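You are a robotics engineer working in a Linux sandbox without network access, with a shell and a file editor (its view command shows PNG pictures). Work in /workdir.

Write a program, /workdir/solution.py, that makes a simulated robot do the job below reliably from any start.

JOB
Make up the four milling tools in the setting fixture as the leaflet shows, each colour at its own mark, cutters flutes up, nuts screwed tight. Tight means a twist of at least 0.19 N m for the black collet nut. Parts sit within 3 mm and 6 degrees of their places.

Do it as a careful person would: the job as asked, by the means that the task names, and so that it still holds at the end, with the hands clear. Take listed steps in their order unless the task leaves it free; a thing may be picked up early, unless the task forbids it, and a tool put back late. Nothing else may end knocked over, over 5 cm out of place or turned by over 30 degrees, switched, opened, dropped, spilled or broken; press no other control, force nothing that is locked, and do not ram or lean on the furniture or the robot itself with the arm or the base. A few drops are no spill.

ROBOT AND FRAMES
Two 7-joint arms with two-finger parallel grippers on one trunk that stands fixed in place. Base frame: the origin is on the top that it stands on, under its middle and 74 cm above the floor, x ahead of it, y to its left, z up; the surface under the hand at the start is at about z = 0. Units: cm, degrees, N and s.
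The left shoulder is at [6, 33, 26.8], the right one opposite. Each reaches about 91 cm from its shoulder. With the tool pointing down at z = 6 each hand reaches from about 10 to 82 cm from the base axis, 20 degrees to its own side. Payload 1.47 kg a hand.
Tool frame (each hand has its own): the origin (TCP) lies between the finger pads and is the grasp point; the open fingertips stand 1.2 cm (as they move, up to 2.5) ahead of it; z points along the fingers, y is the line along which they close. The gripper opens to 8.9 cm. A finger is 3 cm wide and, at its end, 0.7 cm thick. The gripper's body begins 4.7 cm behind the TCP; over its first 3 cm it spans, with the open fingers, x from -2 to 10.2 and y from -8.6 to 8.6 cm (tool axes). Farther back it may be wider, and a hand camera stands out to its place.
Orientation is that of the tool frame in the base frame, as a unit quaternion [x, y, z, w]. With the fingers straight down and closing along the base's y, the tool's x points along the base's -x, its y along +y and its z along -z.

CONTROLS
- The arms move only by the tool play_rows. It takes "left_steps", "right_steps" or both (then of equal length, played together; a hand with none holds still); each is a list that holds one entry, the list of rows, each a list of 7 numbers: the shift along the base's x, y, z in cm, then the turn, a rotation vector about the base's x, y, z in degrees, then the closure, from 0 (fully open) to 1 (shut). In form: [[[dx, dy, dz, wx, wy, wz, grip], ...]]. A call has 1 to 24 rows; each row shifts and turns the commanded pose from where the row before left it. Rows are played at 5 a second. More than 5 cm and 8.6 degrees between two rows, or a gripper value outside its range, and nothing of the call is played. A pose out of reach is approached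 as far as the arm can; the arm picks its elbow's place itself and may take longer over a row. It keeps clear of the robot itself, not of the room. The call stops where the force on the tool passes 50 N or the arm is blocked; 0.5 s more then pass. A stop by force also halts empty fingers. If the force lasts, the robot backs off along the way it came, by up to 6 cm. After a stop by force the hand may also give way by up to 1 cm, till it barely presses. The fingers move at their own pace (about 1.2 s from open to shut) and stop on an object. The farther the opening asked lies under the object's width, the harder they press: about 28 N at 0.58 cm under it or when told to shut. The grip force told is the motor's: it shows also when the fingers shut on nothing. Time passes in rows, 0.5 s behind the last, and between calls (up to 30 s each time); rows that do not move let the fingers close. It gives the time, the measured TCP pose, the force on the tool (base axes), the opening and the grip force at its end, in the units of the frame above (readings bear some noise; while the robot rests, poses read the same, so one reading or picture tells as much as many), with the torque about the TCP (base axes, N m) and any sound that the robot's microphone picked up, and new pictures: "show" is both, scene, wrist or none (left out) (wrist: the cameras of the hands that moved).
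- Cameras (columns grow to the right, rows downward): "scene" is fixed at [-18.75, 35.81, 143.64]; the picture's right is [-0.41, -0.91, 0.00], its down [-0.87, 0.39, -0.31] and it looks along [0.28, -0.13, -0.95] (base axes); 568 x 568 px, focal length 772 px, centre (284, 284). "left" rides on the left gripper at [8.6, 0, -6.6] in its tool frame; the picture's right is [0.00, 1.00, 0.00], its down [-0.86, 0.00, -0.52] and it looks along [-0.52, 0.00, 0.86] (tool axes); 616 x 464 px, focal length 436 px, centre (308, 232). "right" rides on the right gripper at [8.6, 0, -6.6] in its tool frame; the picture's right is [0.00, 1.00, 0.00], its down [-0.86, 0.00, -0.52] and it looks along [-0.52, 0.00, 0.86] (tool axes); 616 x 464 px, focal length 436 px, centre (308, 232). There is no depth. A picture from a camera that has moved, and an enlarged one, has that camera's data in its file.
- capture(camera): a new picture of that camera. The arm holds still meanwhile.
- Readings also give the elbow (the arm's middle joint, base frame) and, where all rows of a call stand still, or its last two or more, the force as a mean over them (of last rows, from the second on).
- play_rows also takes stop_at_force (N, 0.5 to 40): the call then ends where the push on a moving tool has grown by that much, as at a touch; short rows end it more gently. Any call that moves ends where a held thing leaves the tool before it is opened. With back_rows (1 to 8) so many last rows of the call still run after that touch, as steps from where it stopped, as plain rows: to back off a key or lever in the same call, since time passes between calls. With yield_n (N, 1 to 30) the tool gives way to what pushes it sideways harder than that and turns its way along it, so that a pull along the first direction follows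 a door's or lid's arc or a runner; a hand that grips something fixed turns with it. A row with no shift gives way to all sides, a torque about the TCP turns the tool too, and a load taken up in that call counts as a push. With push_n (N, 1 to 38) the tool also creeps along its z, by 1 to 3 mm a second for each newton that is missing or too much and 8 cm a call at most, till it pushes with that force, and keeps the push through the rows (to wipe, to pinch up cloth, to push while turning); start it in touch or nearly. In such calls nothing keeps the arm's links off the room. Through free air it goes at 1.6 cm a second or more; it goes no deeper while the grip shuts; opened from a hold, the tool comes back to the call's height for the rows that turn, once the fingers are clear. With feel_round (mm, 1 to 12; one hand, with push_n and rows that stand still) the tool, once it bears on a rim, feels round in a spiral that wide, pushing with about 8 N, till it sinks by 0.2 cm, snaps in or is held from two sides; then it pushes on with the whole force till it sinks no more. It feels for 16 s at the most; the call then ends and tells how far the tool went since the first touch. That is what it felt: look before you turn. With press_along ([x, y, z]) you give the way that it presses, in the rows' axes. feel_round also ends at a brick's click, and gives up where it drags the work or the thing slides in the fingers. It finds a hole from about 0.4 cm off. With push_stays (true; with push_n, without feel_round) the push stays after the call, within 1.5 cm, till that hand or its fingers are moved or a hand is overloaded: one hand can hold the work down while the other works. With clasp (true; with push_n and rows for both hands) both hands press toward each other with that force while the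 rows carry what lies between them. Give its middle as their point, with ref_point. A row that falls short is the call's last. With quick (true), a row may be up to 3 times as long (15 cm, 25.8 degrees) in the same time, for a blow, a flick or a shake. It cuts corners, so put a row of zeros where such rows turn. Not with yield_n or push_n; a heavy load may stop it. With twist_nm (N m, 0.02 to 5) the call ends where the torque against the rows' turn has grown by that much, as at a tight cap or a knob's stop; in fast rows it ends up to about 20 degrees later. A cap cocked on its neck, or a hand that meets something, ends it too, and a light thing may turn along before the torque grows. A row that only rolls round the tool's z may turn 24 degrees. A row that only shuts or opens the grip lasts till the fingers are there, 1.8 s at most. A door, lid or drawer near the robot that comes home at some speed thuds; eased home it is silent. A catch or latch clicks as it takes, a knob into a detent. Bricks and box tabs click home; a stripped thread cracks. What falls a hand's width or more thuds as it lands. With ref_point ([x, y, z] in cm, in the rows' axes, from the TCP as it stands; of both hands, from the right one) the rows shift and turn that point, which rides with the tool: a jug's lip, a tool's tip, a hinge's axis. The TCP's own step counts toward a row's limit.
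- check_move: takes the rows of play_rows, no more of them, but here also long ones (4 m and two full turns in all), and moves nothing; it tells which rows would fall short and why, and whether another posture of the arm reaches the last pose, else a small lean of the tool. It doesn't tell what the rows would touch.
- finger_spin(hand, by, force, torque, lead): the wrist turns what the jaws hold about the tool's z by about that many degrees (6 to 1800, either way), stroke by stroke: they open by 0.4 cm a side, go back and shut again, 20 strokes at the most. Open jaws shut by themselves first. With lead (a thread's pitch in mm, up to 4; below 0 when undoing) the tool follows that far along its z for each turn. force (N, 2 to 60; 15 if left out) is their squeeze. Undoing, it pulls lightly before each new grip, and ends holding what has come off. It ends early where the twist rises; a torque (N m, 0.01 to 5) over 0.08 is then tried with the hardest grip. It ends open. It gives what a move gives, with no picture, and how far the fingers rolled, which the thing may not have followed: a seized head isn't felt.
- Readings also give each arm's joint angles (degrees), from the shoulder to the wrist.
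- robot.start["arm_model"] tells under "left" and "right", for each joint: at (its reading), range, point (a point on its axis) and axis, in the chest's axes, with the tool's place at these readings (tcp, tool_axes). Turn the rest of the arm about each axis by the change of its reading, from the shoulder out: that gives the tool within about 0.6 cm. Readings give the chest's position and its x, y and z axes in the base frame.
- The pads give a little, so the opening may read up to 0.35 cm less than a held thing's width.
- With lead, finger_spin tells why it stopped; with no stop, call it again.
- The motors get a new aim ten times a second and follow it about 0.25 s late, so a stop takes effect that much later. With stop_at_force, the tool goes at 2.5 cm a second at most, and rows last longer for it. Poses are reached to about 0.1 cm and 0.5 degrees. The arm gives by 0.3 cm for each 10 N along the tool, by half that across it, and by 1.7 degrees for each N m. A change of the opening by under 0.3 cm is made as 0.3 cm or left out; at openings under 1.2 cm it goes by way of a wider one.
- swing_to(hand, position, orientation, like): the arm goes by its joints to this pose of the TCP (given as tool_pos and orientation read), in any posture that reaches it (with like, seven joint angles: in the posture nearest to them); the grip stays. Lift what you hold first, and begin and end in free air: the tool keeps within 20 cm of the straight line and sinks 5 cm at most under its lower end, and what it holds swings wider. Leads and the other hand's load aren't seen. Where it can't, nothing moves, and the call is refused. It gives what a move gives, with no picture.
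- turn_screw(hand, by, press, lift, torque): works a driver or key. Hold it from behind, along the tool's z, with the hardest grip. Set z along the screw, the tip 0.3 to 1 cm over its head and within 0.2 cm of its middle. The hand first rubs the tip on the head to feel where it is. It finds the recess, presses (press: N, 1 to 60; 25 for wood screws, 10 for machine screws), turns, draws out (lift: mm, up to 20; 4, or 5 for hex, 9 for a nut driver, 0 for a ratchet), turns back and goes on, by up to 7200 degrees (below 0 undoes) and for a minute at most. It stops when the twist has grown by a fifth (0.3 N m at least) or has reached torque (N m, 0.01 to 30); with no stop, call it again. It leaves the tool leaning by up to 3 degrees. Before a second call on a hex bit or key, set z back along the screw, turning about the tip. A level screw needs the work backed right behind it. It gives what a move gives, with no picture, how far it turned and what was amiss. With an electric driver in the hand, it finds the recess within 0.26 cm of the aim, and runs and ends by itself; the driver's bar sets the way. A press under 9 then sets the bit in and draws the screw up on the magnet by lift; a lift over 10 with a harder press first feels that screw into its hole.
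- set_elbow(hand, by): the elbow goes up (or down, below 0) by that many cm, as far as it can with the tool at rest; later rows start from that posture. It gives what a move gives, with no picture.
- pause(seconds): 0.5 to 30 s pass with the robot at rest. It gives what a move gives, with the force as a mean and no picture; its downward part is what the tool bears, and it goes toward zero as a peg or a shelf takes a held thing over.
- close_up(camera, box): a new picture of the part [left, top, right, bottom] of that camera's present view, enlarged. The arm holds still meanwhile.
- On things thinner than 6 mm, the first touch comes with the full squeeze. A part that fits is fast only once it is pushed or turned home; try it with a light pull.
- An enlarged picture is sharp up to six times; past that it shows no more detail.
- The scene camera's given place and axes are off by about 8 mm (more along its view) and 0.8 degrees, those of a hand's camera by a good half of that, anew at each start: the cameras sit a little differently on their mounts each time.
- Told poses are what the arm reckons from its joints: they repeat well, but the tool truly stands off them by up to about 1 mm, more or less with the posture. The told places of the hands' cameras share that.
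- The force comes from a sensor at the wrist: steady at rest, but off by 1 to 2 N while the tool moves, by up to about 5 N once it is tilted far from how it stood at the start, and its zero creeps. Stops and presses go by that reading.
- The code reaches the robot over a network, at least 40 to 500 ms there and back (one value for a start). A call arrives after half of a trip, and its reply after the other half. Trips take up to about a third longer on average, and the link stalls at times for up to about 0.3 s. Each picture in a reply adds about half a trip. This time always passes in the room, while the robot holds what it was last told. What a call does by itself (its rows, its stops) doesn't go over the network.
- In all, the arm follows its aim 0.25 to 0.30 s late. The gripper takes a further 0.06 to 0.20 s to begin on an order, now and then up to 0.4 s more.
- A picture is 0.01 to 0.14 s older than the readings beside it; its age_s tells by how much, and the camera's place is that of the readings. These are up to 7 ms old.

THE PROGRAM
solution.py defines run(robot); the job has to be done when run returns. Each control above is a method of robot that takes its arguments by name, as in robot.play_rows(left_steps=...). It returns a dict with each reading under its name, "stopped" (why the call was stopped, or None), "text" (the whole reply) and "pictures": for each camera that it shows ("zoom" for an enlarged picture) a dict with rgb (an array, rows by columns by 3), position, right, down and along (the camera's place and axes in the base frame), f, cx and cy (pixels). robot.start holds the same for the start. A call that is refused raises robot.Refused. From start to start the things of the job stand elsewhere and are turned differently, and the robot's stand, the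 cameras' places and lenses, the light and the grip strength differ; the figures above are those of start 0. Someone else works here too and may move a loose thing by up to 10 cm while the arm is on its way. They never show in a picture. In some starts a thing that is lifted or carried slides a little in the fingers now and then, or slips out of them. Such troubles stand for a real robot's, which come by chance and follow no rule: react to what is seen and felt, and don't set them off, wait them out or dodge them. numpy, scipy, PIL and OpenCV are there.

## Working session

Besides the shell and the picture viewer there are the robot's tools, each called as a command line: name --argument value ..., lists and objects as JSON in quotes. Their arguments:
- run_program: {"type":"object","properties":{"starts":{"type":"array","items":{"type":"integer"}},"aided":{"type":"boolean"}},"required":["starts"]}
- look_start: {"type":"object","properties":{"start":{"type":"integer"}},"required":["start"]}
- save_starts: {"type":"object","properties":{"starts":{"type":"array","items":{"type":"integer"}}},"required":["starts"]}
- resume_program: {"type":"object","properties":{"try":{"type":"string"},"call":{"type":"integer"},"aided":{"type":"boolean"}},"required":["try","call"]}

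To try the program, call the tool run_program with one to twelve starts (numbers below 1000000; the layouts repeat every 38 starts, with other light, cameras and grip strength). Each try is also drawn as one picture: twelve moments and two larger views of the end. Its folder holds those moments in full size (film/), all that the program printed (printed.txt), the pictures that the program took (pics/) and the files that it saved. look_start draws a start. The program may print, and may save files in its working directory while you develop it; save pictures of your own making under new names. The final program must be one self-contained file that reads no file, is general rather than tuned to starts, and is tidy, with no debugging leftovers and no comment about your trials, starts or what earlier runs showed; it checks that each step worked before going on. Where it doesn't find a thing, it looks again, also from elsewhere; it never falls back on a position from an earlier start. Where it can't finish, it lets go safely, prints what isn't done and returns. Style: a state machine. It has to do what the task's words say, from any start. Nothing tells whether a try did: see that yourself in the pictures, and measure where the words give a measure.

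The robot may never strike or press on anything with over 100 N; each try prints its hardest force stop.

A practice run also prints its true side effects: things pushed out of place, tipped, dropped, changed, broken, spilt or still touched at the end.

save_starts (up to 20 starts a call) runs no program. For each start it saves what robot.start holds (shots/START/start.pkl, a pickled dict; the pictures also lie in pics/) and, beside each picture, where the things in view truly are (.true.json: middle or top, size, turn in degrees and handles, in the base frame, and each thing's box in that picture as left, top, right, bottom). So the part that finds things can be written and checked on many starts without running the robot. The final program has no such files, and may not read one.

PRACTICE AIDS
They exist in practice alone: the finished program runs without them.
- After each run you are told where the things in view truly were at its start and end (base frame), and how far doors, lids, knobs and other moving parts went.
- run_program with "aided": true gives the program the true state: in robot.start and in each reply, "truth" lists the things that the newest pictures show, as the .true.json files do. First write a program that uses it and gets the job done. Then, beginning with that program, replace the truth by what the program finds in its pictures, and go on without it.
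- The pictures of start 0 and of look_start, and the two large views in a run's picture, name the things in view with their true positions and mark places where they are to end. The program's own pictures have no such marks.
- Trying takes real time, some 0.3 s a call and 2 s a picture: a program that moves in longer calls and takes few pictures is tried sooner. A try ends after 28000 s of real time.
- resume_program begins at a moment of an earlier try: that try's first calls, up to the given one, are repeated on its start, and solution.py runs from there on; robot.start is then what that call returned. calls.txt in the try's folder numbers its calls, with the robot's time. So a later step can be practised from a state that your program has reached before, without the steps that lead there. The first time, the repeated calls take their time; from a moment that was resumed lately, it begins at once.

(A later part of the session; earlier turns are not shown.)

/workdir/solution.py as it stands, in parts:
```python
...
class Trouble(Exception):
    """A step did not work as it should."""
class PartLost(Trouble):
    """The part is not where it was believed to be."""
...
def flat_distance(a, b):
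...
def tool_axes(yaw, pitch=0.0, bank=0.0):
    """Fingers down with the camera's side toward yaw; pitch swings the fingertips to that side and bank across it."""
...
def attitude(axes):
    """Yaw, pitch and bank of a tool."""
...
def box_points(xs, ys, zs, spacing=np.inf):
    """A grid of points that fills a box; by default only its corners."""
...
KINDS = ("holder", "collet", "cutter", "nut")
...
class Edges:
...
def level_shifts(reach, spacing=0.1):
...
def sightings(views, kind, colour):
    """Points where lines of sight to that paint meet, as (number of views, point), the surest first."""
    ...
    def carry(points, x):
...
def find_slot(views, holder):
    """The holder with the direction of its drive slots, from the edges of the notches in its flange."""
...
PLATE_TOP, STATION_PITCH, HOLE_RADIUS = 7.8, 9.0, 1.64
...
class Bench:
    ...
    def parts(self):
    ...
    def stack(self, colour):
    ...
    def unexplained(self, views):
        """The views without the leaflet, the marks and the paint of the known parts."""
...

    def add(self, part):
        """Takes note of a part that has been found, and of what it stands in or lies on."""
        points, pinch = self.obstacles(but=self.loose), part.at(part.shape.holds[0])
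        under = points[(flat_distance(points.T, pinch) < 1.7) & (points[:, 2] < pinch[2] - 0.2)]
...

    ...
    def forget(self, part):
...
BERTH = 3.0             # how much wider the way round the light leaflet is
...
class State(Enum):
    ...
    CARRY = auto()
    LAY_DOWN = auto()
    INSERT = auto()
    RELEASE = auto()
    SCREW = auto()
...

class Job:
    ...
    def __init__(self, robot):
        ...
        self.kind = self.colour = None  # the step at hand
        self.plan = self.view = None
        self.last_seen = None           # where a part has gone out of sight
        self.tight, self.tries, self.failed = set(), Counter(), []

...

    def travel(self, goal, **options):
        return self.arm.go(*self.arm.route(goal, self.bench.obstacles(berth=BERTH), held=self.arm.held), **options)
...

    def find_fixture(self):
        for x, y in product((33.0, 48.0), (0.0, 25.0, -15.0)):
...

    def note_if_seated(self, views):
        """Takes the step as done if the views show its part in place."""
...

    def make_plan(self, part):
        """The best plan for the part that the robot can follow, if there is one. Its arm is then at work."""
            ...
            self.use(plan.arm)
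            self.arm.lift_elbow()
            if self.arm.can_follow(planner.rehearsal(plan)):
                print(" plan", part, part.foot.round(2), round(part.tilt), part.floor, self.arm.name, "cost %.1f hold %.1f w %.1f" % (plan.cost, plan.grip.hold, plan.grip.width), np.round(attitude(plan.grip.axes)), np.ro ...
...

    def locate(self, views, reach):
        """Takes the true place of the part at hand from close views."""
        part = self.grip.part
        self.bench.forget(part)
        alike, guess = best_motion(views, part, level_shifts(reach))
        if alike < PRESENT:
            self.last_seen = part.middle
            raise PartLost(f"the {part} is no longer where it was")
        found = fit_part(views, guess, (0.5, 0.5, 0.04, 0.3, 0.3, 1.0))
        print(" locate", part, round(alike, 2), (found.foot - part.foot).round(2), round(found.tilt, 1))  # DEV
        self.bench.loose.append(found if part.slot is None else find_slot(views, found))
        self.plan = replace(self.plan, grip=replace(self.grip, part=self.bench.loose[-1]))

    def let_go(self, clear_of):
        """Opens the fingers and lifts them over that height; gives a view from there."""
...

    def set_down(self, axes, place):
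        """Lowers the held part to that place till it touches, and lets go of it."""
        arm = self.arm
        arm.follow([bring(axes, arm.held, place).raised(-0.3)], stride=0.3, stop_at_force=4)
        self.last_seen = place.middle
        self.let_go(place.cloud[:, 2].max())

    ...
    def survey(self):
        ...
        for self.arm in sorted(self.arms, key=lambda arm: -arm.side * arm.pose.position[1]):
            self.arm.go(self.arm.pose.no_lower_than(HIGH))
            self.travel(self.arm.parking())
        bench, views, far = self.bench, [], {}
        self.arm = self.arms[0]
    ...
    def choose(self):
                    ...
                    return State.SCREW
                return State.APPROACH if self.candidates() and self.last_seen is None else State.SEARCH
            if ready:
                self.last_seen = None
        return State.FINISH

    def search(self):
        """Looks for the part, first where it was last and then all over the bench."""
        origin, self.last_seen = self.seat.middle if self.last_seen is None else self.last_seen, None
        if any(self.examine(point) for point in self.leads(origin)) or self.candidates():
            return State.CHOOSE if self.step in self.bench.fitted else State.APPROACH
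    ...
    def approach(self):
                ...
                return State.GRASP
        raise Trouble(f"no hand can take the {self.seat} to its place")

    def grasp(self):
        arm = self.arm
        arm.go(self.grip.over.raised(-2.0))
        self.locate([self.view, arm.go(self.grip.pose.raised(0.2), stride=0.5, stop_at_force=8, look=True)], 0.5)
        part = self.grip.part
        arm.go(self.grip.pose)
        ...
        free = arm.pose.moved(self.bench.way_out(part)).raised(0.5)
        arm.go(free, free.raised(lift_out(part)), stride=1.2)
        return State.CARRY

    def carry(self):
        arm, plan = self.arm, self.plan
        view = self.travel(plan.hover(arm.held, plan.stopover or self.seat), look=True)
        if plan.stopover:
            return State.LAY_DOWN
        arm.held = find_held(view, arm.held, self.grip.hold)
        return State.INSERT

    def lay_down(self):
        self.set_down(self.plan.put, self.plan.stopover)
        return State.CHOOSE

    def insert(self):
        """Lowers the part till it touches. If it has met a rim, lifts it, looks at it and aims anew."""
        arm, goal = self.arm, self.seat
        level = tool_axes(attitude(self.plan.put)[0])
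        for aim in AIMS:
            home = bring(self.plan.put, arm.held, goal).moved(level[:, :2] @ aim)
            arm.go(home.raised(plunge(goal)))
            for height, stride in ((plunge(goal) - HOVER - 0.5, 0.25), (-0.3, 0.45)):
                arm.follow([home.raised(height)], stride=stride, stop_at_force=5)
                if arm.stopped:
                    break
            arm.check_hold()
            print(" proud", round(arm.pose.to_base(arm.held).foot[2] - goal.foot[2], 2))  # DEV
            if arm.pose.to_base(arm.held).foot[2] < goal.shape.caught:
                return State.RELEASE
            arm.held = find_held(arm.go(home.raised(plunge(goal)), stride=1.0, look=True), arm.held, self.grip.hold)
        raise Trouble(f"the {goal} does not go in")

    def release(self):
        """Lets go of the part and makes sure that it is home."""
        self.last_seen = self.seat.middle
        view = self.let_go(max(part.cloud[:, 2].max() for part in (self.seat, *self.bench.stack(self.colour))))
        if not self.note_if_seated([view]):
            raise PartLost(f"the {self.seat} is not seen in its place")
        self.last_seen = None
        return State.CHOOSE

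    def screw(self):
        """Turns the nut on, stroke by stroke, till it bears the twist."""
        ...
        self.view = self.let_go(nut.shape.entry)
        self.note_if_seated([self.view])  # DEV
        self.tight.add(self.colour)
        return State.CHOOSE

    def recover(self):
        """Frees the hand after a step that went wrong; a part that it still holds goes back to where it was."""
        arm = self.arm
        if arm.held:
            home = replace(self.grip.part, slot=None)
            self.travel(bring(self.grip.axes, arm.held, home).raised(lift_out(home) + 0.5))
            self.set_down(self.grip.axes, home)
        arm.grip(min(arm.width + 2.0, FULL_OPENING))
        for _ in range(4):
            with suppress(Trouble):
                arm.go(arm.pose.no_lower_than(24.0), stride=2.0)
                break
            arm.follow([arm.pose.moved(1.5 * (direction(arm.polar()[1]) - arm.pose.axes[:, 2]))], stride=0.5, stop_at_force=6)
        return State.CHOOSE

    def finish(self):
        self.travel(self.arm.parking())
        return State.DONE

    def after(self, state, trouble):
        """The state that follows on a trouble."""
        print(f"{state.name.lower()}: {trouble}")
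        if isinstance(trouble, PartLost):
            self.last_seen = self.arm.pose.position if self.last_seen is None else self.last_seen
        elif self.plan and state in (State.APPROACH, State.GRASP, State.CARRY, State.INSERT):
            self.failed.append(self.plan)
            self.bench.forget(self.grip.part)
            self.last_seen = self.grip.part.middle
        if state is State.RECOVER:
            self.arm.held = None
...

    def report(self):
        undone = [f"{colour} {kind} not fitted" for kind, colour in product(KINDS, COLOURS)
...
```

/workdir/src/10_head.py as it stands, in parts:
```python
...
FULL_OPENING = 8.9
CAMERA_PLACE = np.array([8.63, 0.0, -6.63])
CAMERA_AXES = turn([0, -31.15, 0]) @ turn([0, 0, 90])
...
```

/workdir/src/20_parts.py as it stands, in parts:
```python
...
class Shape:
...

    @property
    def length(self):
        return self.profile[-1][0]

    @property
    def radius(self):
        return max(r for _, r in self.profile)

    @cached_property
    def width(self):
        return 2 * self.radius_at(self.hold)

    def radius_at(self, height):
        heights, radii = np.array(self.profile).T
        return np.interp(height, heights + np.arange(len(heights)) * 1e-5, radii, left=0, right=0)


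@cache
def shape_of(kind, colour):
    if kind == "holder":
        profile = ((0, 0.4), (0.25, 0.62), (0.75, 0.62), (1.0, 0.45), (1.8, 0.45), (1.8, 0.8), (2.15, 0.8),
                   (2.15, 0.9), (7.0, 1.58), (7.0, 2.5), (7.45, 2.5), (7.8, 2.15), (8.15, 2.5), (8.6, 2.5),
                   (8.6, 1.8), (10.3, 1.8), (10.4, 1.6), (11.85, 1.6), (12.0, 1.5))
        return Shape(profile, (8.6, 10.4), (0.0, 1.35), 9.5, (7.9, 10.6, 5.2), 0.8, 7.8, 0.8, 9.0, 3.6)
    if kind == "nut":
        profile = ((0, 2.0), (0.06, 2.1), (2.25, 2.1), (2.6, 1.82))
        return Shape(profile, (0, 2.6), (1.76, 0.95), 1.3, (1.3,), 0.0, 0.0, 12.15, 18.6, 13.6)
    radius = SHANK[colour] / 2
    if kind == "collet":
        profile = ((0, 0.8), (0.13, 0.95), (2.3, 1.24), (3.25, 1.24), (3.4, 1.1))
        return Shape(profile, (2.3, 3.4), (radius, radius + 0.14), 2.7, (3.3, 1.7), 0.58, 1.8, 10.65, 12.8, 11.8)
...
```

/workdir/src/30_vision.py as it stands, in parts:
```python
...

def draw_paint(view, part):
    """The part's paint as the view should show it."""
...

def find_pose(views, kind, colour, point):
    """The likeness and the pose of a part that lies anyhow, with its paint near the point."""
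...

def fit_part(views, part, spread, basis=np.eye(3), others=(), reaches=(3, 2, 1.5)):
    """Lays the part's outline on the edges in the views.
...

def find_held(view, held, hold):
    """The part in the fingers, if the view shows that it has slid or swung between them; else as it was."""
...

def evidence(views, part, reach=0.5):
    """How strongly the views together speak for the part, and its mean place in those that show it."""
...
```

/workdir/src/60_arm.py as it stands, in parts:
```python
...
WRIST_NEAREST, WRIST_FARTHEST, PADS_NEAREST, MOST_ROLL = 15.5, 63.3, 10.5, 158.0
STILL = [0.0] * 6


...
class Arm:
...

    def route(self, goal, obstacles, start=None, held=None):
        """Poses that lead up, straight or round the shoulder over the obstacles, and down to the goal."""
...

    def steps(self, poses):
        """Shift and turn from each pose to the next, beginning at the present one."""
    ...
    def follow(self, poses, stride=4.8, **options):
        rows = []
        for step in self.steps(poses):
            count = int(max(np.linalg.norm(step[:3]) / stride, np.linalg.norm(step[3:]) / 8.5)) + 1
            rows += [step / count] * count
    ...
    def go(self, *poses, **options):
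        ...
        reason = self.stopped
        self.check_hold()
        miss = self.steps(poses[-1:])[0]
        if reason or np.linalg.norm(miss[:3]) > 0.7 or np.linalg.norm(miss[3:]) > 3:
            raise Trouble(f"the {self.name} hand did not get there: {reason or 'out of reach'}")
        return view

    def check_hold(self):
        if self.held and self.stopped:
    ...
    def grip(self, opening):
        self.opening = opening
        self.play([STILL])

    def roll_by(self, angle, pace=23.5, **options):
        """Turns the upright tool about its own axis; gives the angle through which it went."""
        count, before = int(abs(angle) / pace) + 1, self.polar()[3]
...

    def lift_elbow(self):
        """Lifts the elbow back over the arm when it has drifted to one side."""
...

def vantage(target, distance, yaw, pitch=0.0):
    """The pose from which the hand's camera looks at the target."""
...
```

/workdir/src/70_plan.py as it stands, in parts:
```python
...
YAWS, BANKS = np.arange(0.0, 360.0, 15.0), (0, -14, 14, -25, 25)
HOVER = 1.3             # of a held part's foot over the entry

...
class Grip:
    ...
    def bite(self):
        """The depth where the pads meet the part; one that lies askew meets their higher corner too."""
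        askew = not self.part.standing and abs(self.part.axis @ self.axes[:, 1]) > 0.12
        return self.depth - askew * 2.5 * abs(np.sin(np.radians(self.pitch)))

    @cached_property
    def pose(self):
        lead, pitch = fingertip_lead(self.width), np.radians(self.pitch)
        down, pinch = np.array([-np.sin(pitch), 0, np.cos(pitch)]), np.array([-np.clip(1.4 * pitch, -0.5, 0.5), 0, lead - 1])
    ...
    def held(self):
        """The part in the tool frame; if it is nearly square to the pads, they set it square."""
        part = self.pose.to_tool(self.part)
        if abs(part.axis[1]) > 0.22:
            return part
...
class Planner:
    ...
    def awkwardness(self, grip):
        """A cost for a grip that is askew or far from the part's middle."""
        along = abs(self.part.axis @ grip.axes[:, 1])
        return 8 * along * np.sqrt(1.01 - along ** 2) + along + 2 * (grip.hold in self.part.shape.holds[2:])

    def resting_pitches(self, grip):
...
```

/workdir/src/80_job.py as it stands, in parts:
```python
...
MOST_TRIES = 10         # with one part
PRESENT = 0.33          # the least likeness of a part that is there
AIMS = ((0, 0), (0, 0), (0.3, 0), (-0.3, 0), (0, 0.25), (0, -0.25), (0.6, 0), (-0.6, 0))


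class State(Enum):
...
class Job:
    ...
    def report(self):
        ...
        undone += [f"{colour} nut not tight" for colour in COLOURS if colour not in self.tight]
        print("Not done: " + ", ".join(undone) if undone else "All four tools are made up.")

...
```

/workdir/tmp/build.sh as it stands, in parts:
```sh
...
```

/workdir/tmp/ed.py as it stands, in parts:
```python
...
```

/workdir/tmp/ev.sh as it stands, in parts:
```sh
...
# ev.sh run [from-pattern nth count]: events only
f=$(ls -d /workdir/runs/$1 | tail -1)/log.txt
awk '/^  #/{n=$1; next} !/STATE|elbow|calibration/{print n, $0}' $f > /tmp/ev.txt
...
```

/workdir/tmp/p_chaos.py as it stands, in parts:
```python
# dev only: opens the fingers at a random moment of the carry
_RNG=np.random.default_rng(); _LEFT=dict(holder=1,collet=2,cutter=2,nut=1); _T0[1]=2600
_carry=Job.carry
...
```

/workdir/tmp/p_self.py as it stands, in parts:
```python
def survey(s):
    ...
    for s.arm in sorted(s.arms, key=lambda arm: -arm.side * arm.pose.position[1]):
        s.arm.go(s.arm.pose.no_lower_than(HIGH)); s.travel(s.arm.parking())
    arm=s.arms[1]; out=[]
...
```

```bash
cd /workdir/tmp && cat > e1.py <<'E'
from ed import *
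between('30','def find_pose(','def fit_part(','''def best_pose(views, rivals, freedom=np.ones(6), basis=np.eye(3)):
    """Refines rival poses of a part and gives the best with its likeness.

    freedom tells how freely it shifts along and turns about the axes of basis.
    """
    scatter = ((np.random.default_rng(0).normal(size=(120, 6)) * freedom).reshape(-1, 3) @ basis.T).reshape(-1, 6)
    scatter[0] = 0
    shift = 0.1 + 0.15 * rivals[0].shape.width / 2
    for spreads, keep in (([(shift, 0), (0, 8)], 12), ([(shift, 0), (0, 6), (shift / 2, 2)], 4), ([(shift / 2, 4), (0.05, 2)], 4)):
        for spread in spreads:
            scored = [best_motion(views, part, scatter * np.repeat(spread, 3)) for part in rivals]
            rivals = [part for _, part in sorted(scored, key=lambda pair: -pair[0])]
        rivals = rivals[:keep]
    fitted = [fit_part(views, part, np.repeat((0.3, 5), 3) * freedom, basis) for part in rivals]
    return max((best_motion(views, part, scatter[:1]) for part in fitted), key=lambda pair: pair[0])


def find_pose(views, kind, colour, point):
    """The pose of a part that lies anyhow, with its paint near the point."""
    middle = np.mean(shape_of(kind, colour).painted)
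    axes = [turn(tilt * direction(yaw)) @ UP for tilt, count in ((0, 1), (28, 6), (56, 12), (85, 20), (115, 12), (180, 1))
            for yaw in np.arange(count) * 360 / count]
    return best_pose(views, [Part(kind, colour, point + lift * UP - middle * axis, axis)
                             for axis in axes for lift in ((-0.8, 0.0, 0.8, 1.6) if abs(axis[2]) > 0.99 else (0.0,))])[1]


def find_held(views, held, hold):
    """The part in the fingers of the first view's hand, where it may have slid or swung about the height hold."""
    pose = views[0].pose
    part = pose.to_base(held)
    rivals = [part.moved(-slide * UP, turn(swing * pose.axes[:, 1]), part.at(hold))
              for swing in range(-96, 97, 12) for slide in (0.0, 0.7)]
    alike, found = best_pose(views, rivals, np.array([1, 0.1, 1, 0.1, 1, 0.1]), pose.axes)
    print(" held", part, np.round([likeness(v, part)[0] for v in views], 2), np.round([likeness(v, found)[0] for v in views], 2), (pose.to_tool(found).foot - held.foot).round(2), round(angle_between(part.axis, found.axis), 1), found.at(found.shape.length / 2).round(2), round(found.tilt, 1))  # DEV
    return pose.to_tool(found) if alike > PRESENT else held


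''')
between('30','def find_held(view, held, hold):','def evidence(','')
sub('30','''def draw_paint(view, part):''','''PRESENT = 0.33          # the least likeness of a part that is there


def draw_paint(view, part):''')
between('60','    def route(self','    def steps(self','''    def gap(self, pose, obstacles, held):
        """How far the hand stays from the obstacles, and a held part too, even if it swings down."""
        if not held:
            return clearances(pose, hand_boxes(FULL_OPENING), obstacles).min()
        boxes = hand_boxes(held.shape.width) + [tuple(zip(held.cloud.min(axis=0), held.cloud.max(axis=0)))]
        side, reach = (-held.shape.radius, held.shape.radius), abs((held.cloud - PINCH) @ held.axis).max()
        hanging = clearances(Pose(pose.position + pose.axes @ PINCH, np.eye(3)), [(side, side, (-reach, 0))], obstacles)
        return min(*clearances(pose, boxes, obstacles), *hanging)

    def route(self, goal, obstacles, start=None, held=None):
        """Poses that lead up, straight or round the shoulder over the obstacles, and down toward the goal as far as is clear."""
        def cleared(pose):
            while self.gap(pose, obstacles, held) < TRAVEL_GAP:
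                pose = pose.raised(0.5)
            return pose

        first, last, routes = self.polar(start), self.polar(goal), []
        radius, azimuth, height, roll, *tilts = last - first
        arc = np.radians(abs(azimuth)) * max(first[0], last[0])
        count = int(max(np.linalg.norm([radius, height, arc]) / 4.2, np.linalg.norm([azimuth + roll, *tilts]) / 8.2)) + 2
        straight = -arc * np.radians(abs(azimuth)) / 8
        for bow in (straight, 0.0, -0.24 * arc):
            polars = np.linspace(first, last, count)
            polars[:, 0] += bow * np.sin(np.linspace(0, np.pi, count))
            way, floor = [self.from_polar(*polar) for polar in polars], min(first[2], last[2])
            for pose in way:
                floor += cleared(pose.no_lower_than(floor)).position[2] - floor if self.gap(pose.no_lower_than(floor), obstacles, held) < TRAVEL_GAP else 0
            way = [pose.no_lower_than(floor) for pose in way]
            trouble = max(min(self.cost(pose, FULL_OPENING, obstacles[:0]), 50) for pose in way)
            routes.append((floor + 0.3 * abs(bow - straight) + trouble, way[int(floor <= first[2]):count - int(floor <= last[2])]))
        return min(routes, key=lambda pair: pair[0])[1] + [cleared(goal)]

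''')
sub('60','''                floor += cleared(pose.no_lower_than(floor)).position[2] - floor if self.gap(pose.no_lower_than(floor), obstacles, held) < TRAVEL_GAP else 0
''','''                floor = clear_height(pose, floor)
''','''        def cleared(pose):
            while self.gap(pose, obstacles, held) < TRAVEL_GAP:
                pose = pose.raised(0.5)
            return pose
''','''        def clear_height(pose, z):
            while self.gap(pose.no_lower_than(z), obstacles, held) < TRAVEL_GAP:
                z += 0.5
            return z
''','[cleared(goal)]','[goal.no_lower_than(clear_height(goal, last[2]))]',
'''STILL = [0.0] * 6
''','''PARKED_JOINTS = [-60, -18, 0, 110, 0, 88, -30]
STILL = [0.0] * 6
''',
'''    def steps(self, poses):''','''    def within_reach(self, pose):
        """The pose, drawn in as far as keeps the elbow from being stretched through."""
        reach = self.posture(pose)[0] - self.shoulder
        return pose.moved(-unit(reach) * max(np.linalg.norm(reach) - WRIST_FARTHEST - 0.3, 0))

    def steps(self, poses):''',
'''        for step in self.steps(poses):
            count''','''        for step in self.steps([self.within_reach(pose) for pose in poses]):
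            count''',
'''        self.check_hold()
        miss = ''','''        self.check_hold()
        if self.held and reason and "left the tool" in reason:      # it has only settled between the fingers
            passed = np.argmin([np.linalg.norm(pose.position - self.pose.position) for pose in poses])
            return self.go(*poses[passed:], **options)
        miss = ''',
'''    def check_hold(self):''','''    def travel(self, goal, obstacles, look=False):
        """Goes to the goal over the obstacles, and feels its way down where they are near."""
        way = self.route(goal, obstacles, held=self.held)
        if way[-1].position[2] < goal.position[2] + 0.6:
            return self.go(*way[:-1], goal, look=look)
        self.go(*way)
        return self.go(goal, stride=0.5, stop_at_force=6, look=look)

    def check_hold(self):''',
'''        self.opening = opening
        self.play([STILL])
''','''        self.opening = opening
        self.play([STILL])
        if self.stopped:
            self.play([STILL] * 5)
''')
between('60','    def lift_elbow(self):','def vantage(','''    @property
    def twisted(self):
        """Whether the elbow has drifted from its place over the arm."""
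        return abs(self.reading("joint angles")[2]) > 35

    def park(self, obstacles):
        """Goes out of the way, and there back into its usual posture."""
        pose = self.from_polar(38.0, 60.0 * self.side, HIGH, -30.0 * self.side)
        self.travel(pose, obstacles)
        if self.twisted:
            self.link.latest = self.link.robot.swing_to(hand=self.name, position=pose.position.tolist(), like=PARKED_JOINTS,
                                                        orientation=Rotation.from_matrix(pose.axes).as_quat().tolist())

    def cloud(self):
        """Points well round the hand, the forearm and the upper arm."""
        joints = self.pose.position, self.pose.position - WRIST_BACK * self.pose.axes[:, 2], self.reading("elbow"), self.shoulder
        return np.vstack([circle(point, 11.0, point[2] + 11) for a, b in zip(joints, joints[1:]) for point in np.linspace(a, b, 6)])


''')
sub('10','''CAMERA_PLACE = ''','''PINCH = np.array([0.0, 0.0, 1.9])       # about where the pads hold a part
CAMERA_PLACE = ''')
between('70','''    @cached_property
    def width(self):''','''    @property
    def opening(self):''','''    @cached_property
    def skew(self):
        """The angle between the part and the pads; at 90 degrees it is gripped by its ends."""
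        return 0.0 if self.part.standing else abs(angle_between(self.part.axis, self.axes[:, 1]) - 90)

    def width_at(self, skew):
        shape, (cosine, sine, _) = self.part.shape, direction(min(skew, 89.0))
        across = 2 * shape.radius_at(self.hold + np.array([-0.6, 0, 0.6])).max()
        along = min(2 * max(self.hold, shape.length - self.hold), (3 + across * sine) / cosine)
        return across * cosine + along * sine

    @cached_property
    def width(self):
        """Of the part where the fingers first meet it."""
        return self.width_at(self.skew)

    @cached_property
    def shut(self):
        """The opening once they hold it."""
        return self.part.shape.length if self.skew > 80 else self.width_at(0.0)

''')
sub('70','''        askew = not self.part.standing and abs(self.part.axis @ self.axes[:, 1]) > 0.12
        return self.depth - askew * 2.5 * abs(np.sin(np.radians(self.pitch)))
''','''        corner = 2.5 * abs(np.sin(np.radians(self.pitch))) * (self.skew > 7)
        return self.depth - corner - fingertip_lead(self.shut) + fingertip_lead(self.width)
''','fingertip_lead(self.width), np.radians(self.pitch)','fingertip_lead(self.shut), np.radians(self.pitch)',
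'''if it is nearly square to the pads, they set it square."""''','''unless it is gripped by its ends, the pads set it square."""''','if abs(part.axis[1]) > 0.22:','if self.skew > 50:',
'''        part = self.pose.to_tool(self.part)
''','''        part = self.pose.to_tool(replace(self.part, floor=0.0))
''',
'''        along = abs(self.part.axis @ grip.axes[:, 1])
        return 8 * along * np.sqrt(1.01 - along ** 2) + along + 2 * (grip.hold in self.part.shape.holds[2:])
''','''        return 4 * np.sin(np.radians(2 * grip.skew)) + grip.skew / 60 + abs(grip.hold - self.part.shape.balance) * 0.7
''','HOVER = 1.3 ','HOVER = 2.0 ')
sub('20','''    @cached_property
    def width(self):''','''    @cached_property
    def balance(self):
        """The height of its centre of mass."""
        heights = np.linspace(0, self.length, 60)
        return np.average(heights, weights=self.radius_at(heights) ** 2)

    @cached_property
    def width(self):''')
E
python3 e1.py; grep -o ' j [-0-9,]*' ../runs/023_start125/log.txt | head -430 | awk -F, '{a=$3<0?-$3:$3; h[int(a/10)]++} END{for(k in h) print k*10,h[k]}' | sort -n | xargs
```

```text
0 81 10 118 20 109 30 73 40 24 50 23 60 2
```

```bash
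cd /workdir/tmp && cat > e1.py <<'E'
from ed import *
sub('80','''PRESENT = 0.33          # the least likeness of a part that is there
AIMS = ((0, 0), (0, 0), (0.3, 0), (-0.3, 0), (0, 0.25), (0, -0.25), (0.6, 0), (-0.6, 0))
''','''AIMS = ((0, 0), (0, 0), (0.25, 0), (-0.25, 0), (0, 0.25), (0, -0.25))
''','''    LAY_DOWN = auto()
''','''    LAY_DOWN = auto()
    INSPECT = auto()
''','''        self.plan = self.view = None
        self.last_seen = None           # where a part has gone out of sight
''','''        self.plan = self.view = self.aims = None
        self.last_seen = {}             # step -> where its part has gone out of sight
''')
between('80','    def travel(self, goal, **options):','    def find_fixture(self):','''    def travel(self, goal, look=False):
        return self.arm.travel(goal, self.bench.obstacles(berth=BERTH), look)

    def park(self):
        self.arm.park(self.bench.obstacles(berth=BERTH))

    def use(self, arm):
        """Makes that arm the one at work, in a posture that is fit to start from."""
        if arm is not self.arm or arm.twisted:
            self.park()
            self.arm = arm

    def look_around(self, target, distance, rolls, pitch=0.0, helper=None, most=9):
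        """Views of the target from those sides that the arm at work, or else its helper, can get to."""
        arm, views = helper or self.arm, []
        arm.opening = FULL_OPENING
        near, wide = (np.vstack([self.bench.obstacles(berth=berth), *[self.arm.cloud()] * bool(helper)]) for berth in (0, BERTH))
        for roll in rolls if helper else sorted(rolls, reverse=bool(arm.polar()[3] > 0)):
            pose = vantage(target, distance, arm.azimuth(target) + roll, pitch)
            if len(views) < most and arm.cost(pose, FULL_OPENING, near) < 2 and arm.can_follow(thinned(arm.route(pose, wide))):
                with suppress(Trouble):
                    views.append(arm.travel(pose, wide, look=True))
        if helper:
            helper.park(wide)
        return views

''')
between('80','    def note_if_seated(self, views):','    def make_plan(self, part):','''    def height_over_seat(self, views):
        """How far over its seat the views show the part at hand, if they show it upright at its station."""
        others = [part for part in self.bench.stack(self.colour) if part.kind != self.kind]
        shifts = np.pad(box_points((-0.1, 0.1), (-0.1, 0.1), (-0.7 if self.kind == "nut" else -0.2, 1.6), 0.1), ((0, 0), (0, 3)))
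        alike, found = best_motion(views, self.seat, shifts, others)
        found = fit_part(views, found, (0.1, 0.1, 0.1, 3, 3, 3), others=others)
        print(" seated", found, round(alike, 2), (found.middle - self.seat.middle).round(2), round(found.tilt, 1))  # DEV
        return found.foot[2] - self.seat.foot[2] if alike > 0.38 and found.tilt < 5 else np.inf

    def note_if_seated(self, views):
        """Takes the step as done if the views show its part in place."""
        if self.height_over_seat(views) < (0.6 if self.kind == "cutter" else 0.25):
            self.bench.fitted[self.step] = self.seat
            self.last_seen.pop(self.step, None)
        return self.step in self.bench.fitted

    def leads(self, origin):
        """Looks over the bench from the origin outward, and yields the places that are worth a closer look."""
        sought = self.seat
        tried = [origin] if origin[2] < PLATE_TOP else [sought.middle] if flat_distance(origin, sought.foot) < 4 else []
        yield from tried
        spots = [origin, *self.bench.fixture.to_base(list(product((-12, 14), (-50, -25, 0, 25, 50), [0])))]
        for spot in sorted(spots, key=lambda spot: flat_distance(spot, origin)):
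            views = []
            for arm in self.arms_for(spot):
                if len(views) < 2:
                    self.use(arm)
                    views += self.look_around(spot * [1, 1, 0], 42.0, (-100, -35, 35, 100), 10.0)
            traces = self.bench.traces(views, sought.kind, sought.colour)
            traces.sort(key=lambda trace: flat_distance(trace[1], origin) / 25 - trace[0])
            print(" leads", spot.round(), *["%.1f@%.0f,%.0f,%.0f" % (a, *b) for a, b in traces[:8]])  # DEV
            for _, point in traces[:12]:
                if all(np.linalg.norm(point - other) > 3 for other in tried):
                    tried.append(point)
                    yield point

    def examine(self, point):
        """Looks closely at a place; tells whether the part at hand was found there."""
        bench, sought, views = self.bench, self.seat, []
        for arm, (pitch, rolls) in product(self.arms_for(point), ((0, (-120, -40, 40, 120)), (22, (-140, -80, 0, 80, 140)))):
            self.use(arm)
            views += self.look_around(point, 26.0, rolls, pitch)
            if len(views) < 2:
                continue
            if flat_distance(point, sought.foot) < 3 and self.note_if_seated(views):
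                return True
            blinded = bench.unexplained(views)
            near = [place for support, place in sightings(blinded, sought.kind, sought.colour)
                    if support > 1.4 and np.linalg.norm(place - point) < 6]
            if near and bench.add_if_shown(blinded, find_pose(blinded, sought.kind, sought.colour, near[0])):
                return True
            if len(views) > (5 if near else 3):
                break
        return False

''')
sub('50','''    def add(self, part):
        """Takes note of a part that has been found, and of what it stands in or lies on."""
''','''    def add_if_shown(self, views, part):
        """Adds the part if the views bear it out and it is no other one; tells whether it did."""
        scores = sorted((likeness(view, part)[0] for view in views), reverse=True)
        print(" examine", part, part.at(part.shape.length / 2).round(2), round(part.tilt), np.round(scores, 2))  # DEV
        shown = scores[1] > 0.5 and scores[(len(views) - 1) // 2] > 0.3 and part.cloud[:, 2].min() > -0.5
        if shown and all(np.linalg.norm(part.middle - other.middle) > 0.8 for other in self.parts()):
            self.add(find_slot(views, part) if part.kind == "holder" and part.standing else part)
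            return True
        return False

    def add(self, part):
        """Takes note of a part that has been found, and of what it stands in or lies on."""
''')
sub('80','''            self.arm.lift_elbow()
''','')
between('80','    def locate(self, views, reach):','    def let_go(self','''    def locate(self, views, reach):
        """Takes the true place of the part at hand from close views. One that has fallen may be hidden from them."""
        part = self.grip.part
        alike, guess = best_motion(views, part, level_shifts(reach if part.standing else 0.4))
        print(" locate", part, round(alike, 2), (guess.foot - part.foot).round(2))  # DEV
        if alike > PRESENT:
            found = fit_part(views, guess, (0.5, 0.5, 0.04, 0.3, 0.3, 1.0))
            self.bench.forget(part)
            self.bench.loose.append(found if part.slot is None else find_slot(views, found))
            self.plan = replace(self.plan, grip=replace(self.grip, part=self.bench.loose[-1]))
        elif part.standing:
            raise Trouble(f"the {part} is no longer where it was")

''')
sub('80','''        self.last_seen = place.middle
''','''        self.last_seen[self.step] = place.middle
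''','''            self.arm.go(self.arm.pose.no_lower_than(HIGH))
            self.travel(self.arm.parking())
''','''            self.arm.go(self.arm.pose.no_lower_than(HIGH))
            self.park()
''','''self.candidates() and self.last_seen is None else State.SEARCH
            if ready:
                self.last_seen = None
''','''self.candidates() and self.step not in self.last_seen else State.SEARCH
''','''        origin, self.last_seen = self.seat.middle if self.last_seen is None else self.last_seen, None
''','''        origin = self.last_seen.pop(self.step, self.seat.middle)
''','''        raise Trouble(f"no hand can take''','''        self.plan = None
        self.tries[self.step] += MOST_TRIES // 2
        raise Trouble(f"no hand can take''',
'''        arm.go(self.grip.over.raised(-2.0))
        self.locate([self.view, arm.go(self.grip.pose.raised(0.2), stride=0.5, stop_at_force=8, look=True)], 0.5)
''','''        view = arm.go(self.grip.over, self.grip.pose.raised(0.2), stride=0.5, stop_at_force=8, look=True)
        self.locate([self.view, view], 0.5)
''','''        arm.go(free, free.raised(lift_out(part)), stride=1.2)
''','''        arm.go(free, free.raised(lift_out(part)), stride=0.5, stop_at_force=20)
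''')
between('80','    def carry(self):','    def screw(self):','''    def carry(self):
        """Takes the part over its place, and sees whether it is still held as it was gripped."""
        self.view = self.travel(self.plan.hover(self.arm.held, self.plan.stopover or self.seat), look=True)
        if self.plan.stopover:
            return State.LAY_DOWN
        self.aims = list(AIMS)
        alike = likeness(self.view, self.view.pose.to_base(self.arm.held))[0]
        print(" firm", round(alike, 2))  # DEV
        return State.INSERT if self.grip.part.standing and alike > 0.45 else State.INSPECT

    def lay_down(self):
        self.set_down(self.plan.put, self.plan.stopover)
        return State.CHOOSE

    def inspect(self):
        """The other hand looks from the side at how the part is held."""
        arm = self.arm
        helper, target = self.arms[arm is self.arms[0]], arm.pose.to_base(arm.held).at(self.grip.hold / 2)

        def insight(roll):
            _, across, ahead = direction(helper.azimuth(target) + roll) @ arm.pose.axes
            return abs(across) + ahead

        rolls = sorted(range(-150, 151, 30), key=insight, reverse=True)
        views = self.look_around(target, 36.0, rolls, -20.0, helper, most=2)
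        arm.check_hold()
        arm.held = find_held([self.view, *views], arm.held, self.grip.hold)
        self.travel(self.plan.hover(arm.held, self.seat))
        return State.INSERT

    def insert(self):
        """Lowers the part till it touches. If it has not gone in by then, lifts it again."""
        arm, goal = self.arm, self.seat
        aim = tool_axes(attitude(self.plan.put)[0])[:, :2] @ self.aims.pop(0)
        hover = self.plan.hover(arm.held, goal).moved(aim)
        arm.follow([hover, hover.raised(-HOVER - 0.5)], stride=0.25, stop_at_force=5)
        if not arm.stopped:
            arm.follow([hover.raised(-plunge(goal) - 0.5)], stride=0.45, stop_at_force=5)
        touched = arm.stopped
        arm.check_hold()
        print(" proud", round(arm.pose.to_base(arm.held).foot[2] - goal.foot[2], 2), bool(touched))  # DEV
        if touched and arm.pose.to_base(arm.held).foot[2] < goal.shape.caught:
            return State.RELEASE
        self.view = arm.go(hover, stride=1.0, look=True)
        if not self.aims:
            raise Trouble(f"the {goal} does not go in")
        return State.INSPECT

    def release(self):
        """Lets go of the part and makes sure that it is home."""
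        self.last_seen[self.step] = self.seat.middle
        view = self.let_go(max(part.cloud[:, 2].max() for part in (self.seat, *self.bench.stack(self.colour))))
        if not self.note_if_seated([view]):
            raise PartLost(f"the {self.seat} is not seen in its place")
        return State.CHOOSE

''')
sub('80','''        self.note_if_seated([self.view])  # DEV
''','''        self.height_over_seat([self.view])  # DEV
''')
between('80','    def recover(self):','    def report(self):','''    def recover(self):
        """Frees the hand after a step that went wrong; a part that it still holds goes back to where it was."""
        arm = self.arm
        if arm.held:
            home = replace(self.grip.part, slot=None)
            self.travel(self.grip.pose.raised(lift_out(home) + HOVER))
            self.set_down(self.grip.pose, home)
        else:
            self.let_go(min(arm.pose.position[2] + 2.0, 20.0))
        return State.CHOOSE

    def finish(self):
        self.park()
        return State.DONE

    def after(self, state, trouble):
        """The state that follows on a trouble."""
        print(f"{state.name.lower()}: {trouble}")
        if isinstance(trouble, PartLost):
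            self.last_seen.setdefault(self.step, self.arm.pose.position)
        elif self.plan and state in (State.APPROACH, State.GRASP, State.CARRY, State.INSPECT, State.INSERT):
            self.failed.append(self.plan)
            self.bench.forget(self.grip.part)
            self.last_seen[self.step] = self.grip.part.middle
        if state is State.RECOVER:
            self.arm.held = None
        return {State.SURVEY: State.FINISH, State.RECOVER: State.CHOOSE, State.FINISH: State.DONE}.get(state, State.RECOVER)

''')
sub('80','''    def set_down(self, axes, place):
        """Lowers the held part to that place till it touches, and lets go of it."""
        arm = self.arm
        arm.follow([bring(axes, arm.held, place).raised(-0.3)], stride=0.3, stop_at_force=4)
''','''    def set_down(self, pose, place):
        """Lowers the hand toward the pose till the held part touches its place, and lets go of it."""
        self.arm.follow([pose.raised(-0.3)], stride=0.3, stop_at_force=4)
''','''        self.set_down(self.plan.put, self.plan.stopover)
''','''        self.set_down(bring(self.plan.put, self.arm.held, self.plan.stopover), self.plan.stopover)
''','''            home = replace(self.grip.part, slot=None)
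            self.travel(self.grip.pose.raised(lift_out(home) + HOVER))
            self.set_down(self.grip.pose, home)
''','''            self.travel(self.grip.pose.raised(lift_out(self.grip.part) + HOVER))
            self.set_down(self.grip.pose, self.grip.part)
''')
E
python3 e1.py; sed -i 's/parking()/park()/' p_self.py; ./build.sh dev; python3 -m pyflakes ../solution.py 2>/dev/null | head; python3 -c "
from lib import *
for k in KINDS: print(shape_of(k,'red').balance)"; python3 g1.py | cut -c1-130
```

```text
2019 solution.py
7.740066333866403
1.8687942177916423
4.0431266846361185
1.2794448874580715
 0 118 hol  68 fl  0.0  -17 -24  35 l   5.5  -8> 60 b0 h7.9 w5.0 
 1 118 hol  76 fl  0.0   14 -16   NONE              |   NONE              1s
 2 118 hol  90 fl  0.0   13  -2   4 r  16.1  10>-80 b0 h7.9 w5.0 | 201 r  14.5  10> 10 b0 h5.2 w2.8 2s
 3 118 col  83 fl  0.0    6 -14   NONE              | 102 l  21.2  10> 10 b0 h1.7 w4.2 2s
 4 118 col  83 fl  0.0    9 -30   NONE              | 354 l  14.7   0> -0 b0 h3.3 w6.9 2s
 5 118 col  84 fl  0.0   10 -26  13 l   7.9  -6>-90 b0 h3.3 w2.5 
 6 118 col  72 fl  0.0    1 -21   6 l  12.0   2>-70 b0 h3.3 w2.5 | 350 l  12.8 -10>-10 b0 h1.7 w2.5 3s
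 7 118 cut  90 fl  1.8    5 -29   9 l   6.0  20>-70 b0 h6.0 w0.6 
 8 118 cut  76 fl  0.0    5 -21   1 l  13.7 -36> 40 b25 h6.0 w1.1 | 361 l  18.0 -20>-20 b0 h6.0 w1.6 3s
 9 118 cut  90 fl  0.0    8  -6   4 l  16.0  10>-80 b0 h6.0 w1.0 | 347 r  21.2  10> 10 b0 h4.0 w1.0 2s
10 118 cut   0 fl  2.8   15 -27  31 l   0.4  -0>  0 b0 h6.0 w1.2 
11 119 hol  90 fl  0.0   11  22   2 l  13.1  10>-80 b-14 h7.9 w5.0 | 319 l  11.3   0> -0 b0 h7.9 w5.0 3s
12 119 hol  76 fl  0.0    9  26  11 l   8.8   6>-70 b-14 h7.9 w5.2 
13 119 hol   0 fl  7.8   -9  29  23 l   2.0 -20>-20 b0 h9.5 w3.6 
14 119 col  81 fl  0.0   -3  23   NONE              |  56 r  18.9  10> 10 b0 h1.7 w3.8 2s
15 119 col  83 fl  0.0   -9   6   7 l  12.5  -7>-90 b-14 h3.3 w2.6 | 423 l  15.0  10> 10 b14 h1.7 w2.6 3s
16 119 col   0 fl  7.8    3 -11  42 l   0.0   0> -0 b0 h2.7 w2.5 
17 119 col  82 fl  0.0    3 -24   3 l  11.5 -12> 70 b14 h3.3 w2.6 | 450 l  14.3 -10>-10 b-14 h1.7 w2.6 3s
19 119 cut  90 fl  0.0   11  -9   4 l  16.1   0>-90 b0 h6.0 w0.8 | 309 r  17.2   0>  0 b0 h4.0 w0.8 2s
20 119 cut  89 fl  0.0    5 -10   NONE              |   NONE              0s
21 119 cut  90 fl  0.0    4 -13   NONE              |   NONE              0s
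22 120 col  84 fl  0.0    7  -9   NONE              | 152 l  19.5 -10>-10 b0 h1.7 w3.6 2s
23 120 col  83 fl  0.0    7   4   NONE              | 298 r  19.2   0>  0 b0 h3.3 w7.0 2s
24 120 col   1 fl  7.8    3 -16  21 l   0.0  -0>  0 b0 h2.7 w2.5 
25 120 cut  90 fl  0.0   11 -15  23 l   9.3  10>-80 b0 h6.0 w0.6 | 319 l  14.9   0> -0 b0 h4.0 w0.6 2s
26 120 cut  90 fl  0.0   12 -10  18 l   9.5   0>-90 b0 h6.0 w0.8 | 325 l  15.3   0> -0 b0 h4.0 w0.8 2s
27 120 cut  91 fl  0.0   10 -14   NONE              | 299 r  18.1 -10>-10 b0 h4.0 w1.0 2s
28 120 cut  90 fl  0.0   36 -29   6 r   7.4  20>-70 b0 h6.0 w1.2 
29 121 hol  76 fl  0.0   13  11  19 r   8.3  26>-50 b0 h7.9 w5.0 
30 121 col  45 fl 12.8    1  12  82 l   2.3 -25> 20 b0 h3.3 w2.5 
31 121 col   1 fl  0.0    6  -1   4 r  10.6  -0>  0 b0 h2.7 w2.5 |   NONE              1s
32 121 col  61 fl  1.8    3 -42  25 r   3.4  11>-50 b0 h3.3 w2.5 
33 121 cut  90 fl  7.8    3   8  16 l   7.3  20>-70 b0 h6.0 w0.8 
34 121 cut  90 fl  0.0    7 -12   NONE              |  63 l  15.0   0>  0 b0 h4.0 w8.0 1s
35 122 hol  75 fl  0.0   10 -23   7 l  12.3  45>-30 b0 h7.9 w5.0 | 427 r  15.3 -20>-20 b0 h10.6 w3.6 3s
36 122 col  84 fl  0.0    7 -17   NONE              | 519 r  14.3 -10>-10 b0 h1.7 w2.5 3s
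37 122 col 179 fl  0.0    3 -29   NONE              | 214 r  16.0 -30> 40 b0 h1.7 w2.5 2s
38 122 cut  90 fl  0.0   20 -22  16 l   9.2  10>-80 b0 h6.0 w0.6 | 542 r  15.5 -10>-10 b0 h4.0 w0.6 3s
39 122 cut  91 fl  0.0   16 -18  22 l   7.5  21>-70 b0 h6.0 w1.0 
40 122 nut   0 fl  0.0   -6 -32   5 r   4.8 -30>-30 b0 h1.3 w4.2 
41 122 nut 179 fl  1.8    3 -25   NONE              | 193 r  13.0 -30> 41 b0 h1.3 w4.2 2s
42 124 hol   0 fl  7.8  -10  40  21 r   0.0   0> -0 b0 h9.5 w3.6 
43 124 col 180 fl  0.0   -6 -25   NONE              | 157 l  13.7 -30> 40 b0 h1.7 w2.5 2s
44 124 col  83 fl  0.0   -7 -12   NONE              |  62 r  18.3 -10>-10 b0 h1.7 w3.7 2s
45 124 col  83 fl  0.0   -4 -27   NONE              | 500 l  13.4   0> -0 b0 h1.7 w3.7 3s
46 124 cut 105 fl  0.0   -3 -41  14 l   8.9 -25> 80 b0 h6.0 w0.6 
47 124 cut  90 fl  0.0    5 -29   NONE              | 450 r  12.0   0> -0 b0 h4.0 w8.0 2s
48 124 cut 110 fl  0.0   -2 -33   7 l   9.9 -20> 90 b0 h6.0 w1.0 | 524 l  13.8   0> -0 b0 h6.0 w1.0 3s
```

```bash
cd /workdir/tmp && sed -i 's/_LEFT=dict(holder=1,collet=2,cutter=2,nut=1); _T0\[1\]=2600/_LEFT=dict(holder=2,collet=3,cutter=4,nut=2); _T0[1]=4500/' p_chaos.py && cat >> p_chaos.py <<'E'
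def screw(s): s.tight.add(s.colour); return State.CHOOSE
Job.screw=screw
E
cat > sm.py <<'E'
"sm.py pattern: one line per step that had trouble"
import sys,glob,re
for d in sorted(glob.glob('/workdir/runs/'+sys.argv[1])):
    print('==',d[-12:]); cur=None; n=0; S={}; swings=0; odd=[]
    for l in open(d+'/log.txt'):
        l=l.rstrip()
        if l.startswith('  #'):
            n=l.split()[0]; swings+='swing_to' in l
            m=re.search(r'(leant on.*?N|passed its limit at \d+|blocked|REFUSED.*|heard: (?!thud)\w+)',l)
            if m: odd.append(n+' '+m.group(1)[:60])
            continue
        if l.startswith(' STATE'):
            w=l.split()
            if w[1]!='CHOOSE': cur=S.setdefault((w[2],w[3]),dict(ev=[],bad=False,n=n))
            continue
        if cur is None or l.startswith(('REAL','All four')): continue
        e=cur['ev']; num=lambda s:[float(x) for x in re.findall(r'-?\d+\.?\d*',s)]
        if l.startswith(('Not done','CRASH')) or 'Error' in l: odd.append(l[:110])
        elif not l.startswith(' '):
            cur['bad']=True
            t=re.sub(r'the (\w+ (holder|collet|cutter|nut)|\w+ hand) ?|did not get there: |stopped in row \d+ \(\w+ hand\): ','',l)
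            e.append('X' if 'CHAOS' in l else n+' !'+t[:42])
        elif l.startswith(' truth') and 'nut' not in l: v=num(l); e.append('(%.0f,%.0f,%.0f t%.0f)'%(v[0],v[1],v[2],v[4]))
        elif l.startswith(' plan'):
            v=num(l.split('cost')[1]); e.append('%s%.0f h%.1f w%.1f p%.0f%s>%s'%('L' if 'left' in l else 'R',v[0],v[1],v[2],v[4],'b%.0f'%v[5] if v[5] else '','lay' if len(v)>9 else '%.0f'%v[7]) if cur['bad'] else '')
        elif l.startswith(' held'): e.append('i')
        elif l.startswith(' proud'): e.append('pr%.1f'%num(l)[0])
    for k,c in S.items():
        if c['bad'] or 'i' in c['ev']: print(c['n'],k[1][0]+k[0][:3],' '.join(c['ev']).strip()[:int(sys.argv[2]) if len(sys.argv)>2 else 330])
    print(n,'swings',swings,*odd[:8],sep='; ')
E
./build.sh dev tmp/p_chaos.py
```

```text
2036 solution.py
```

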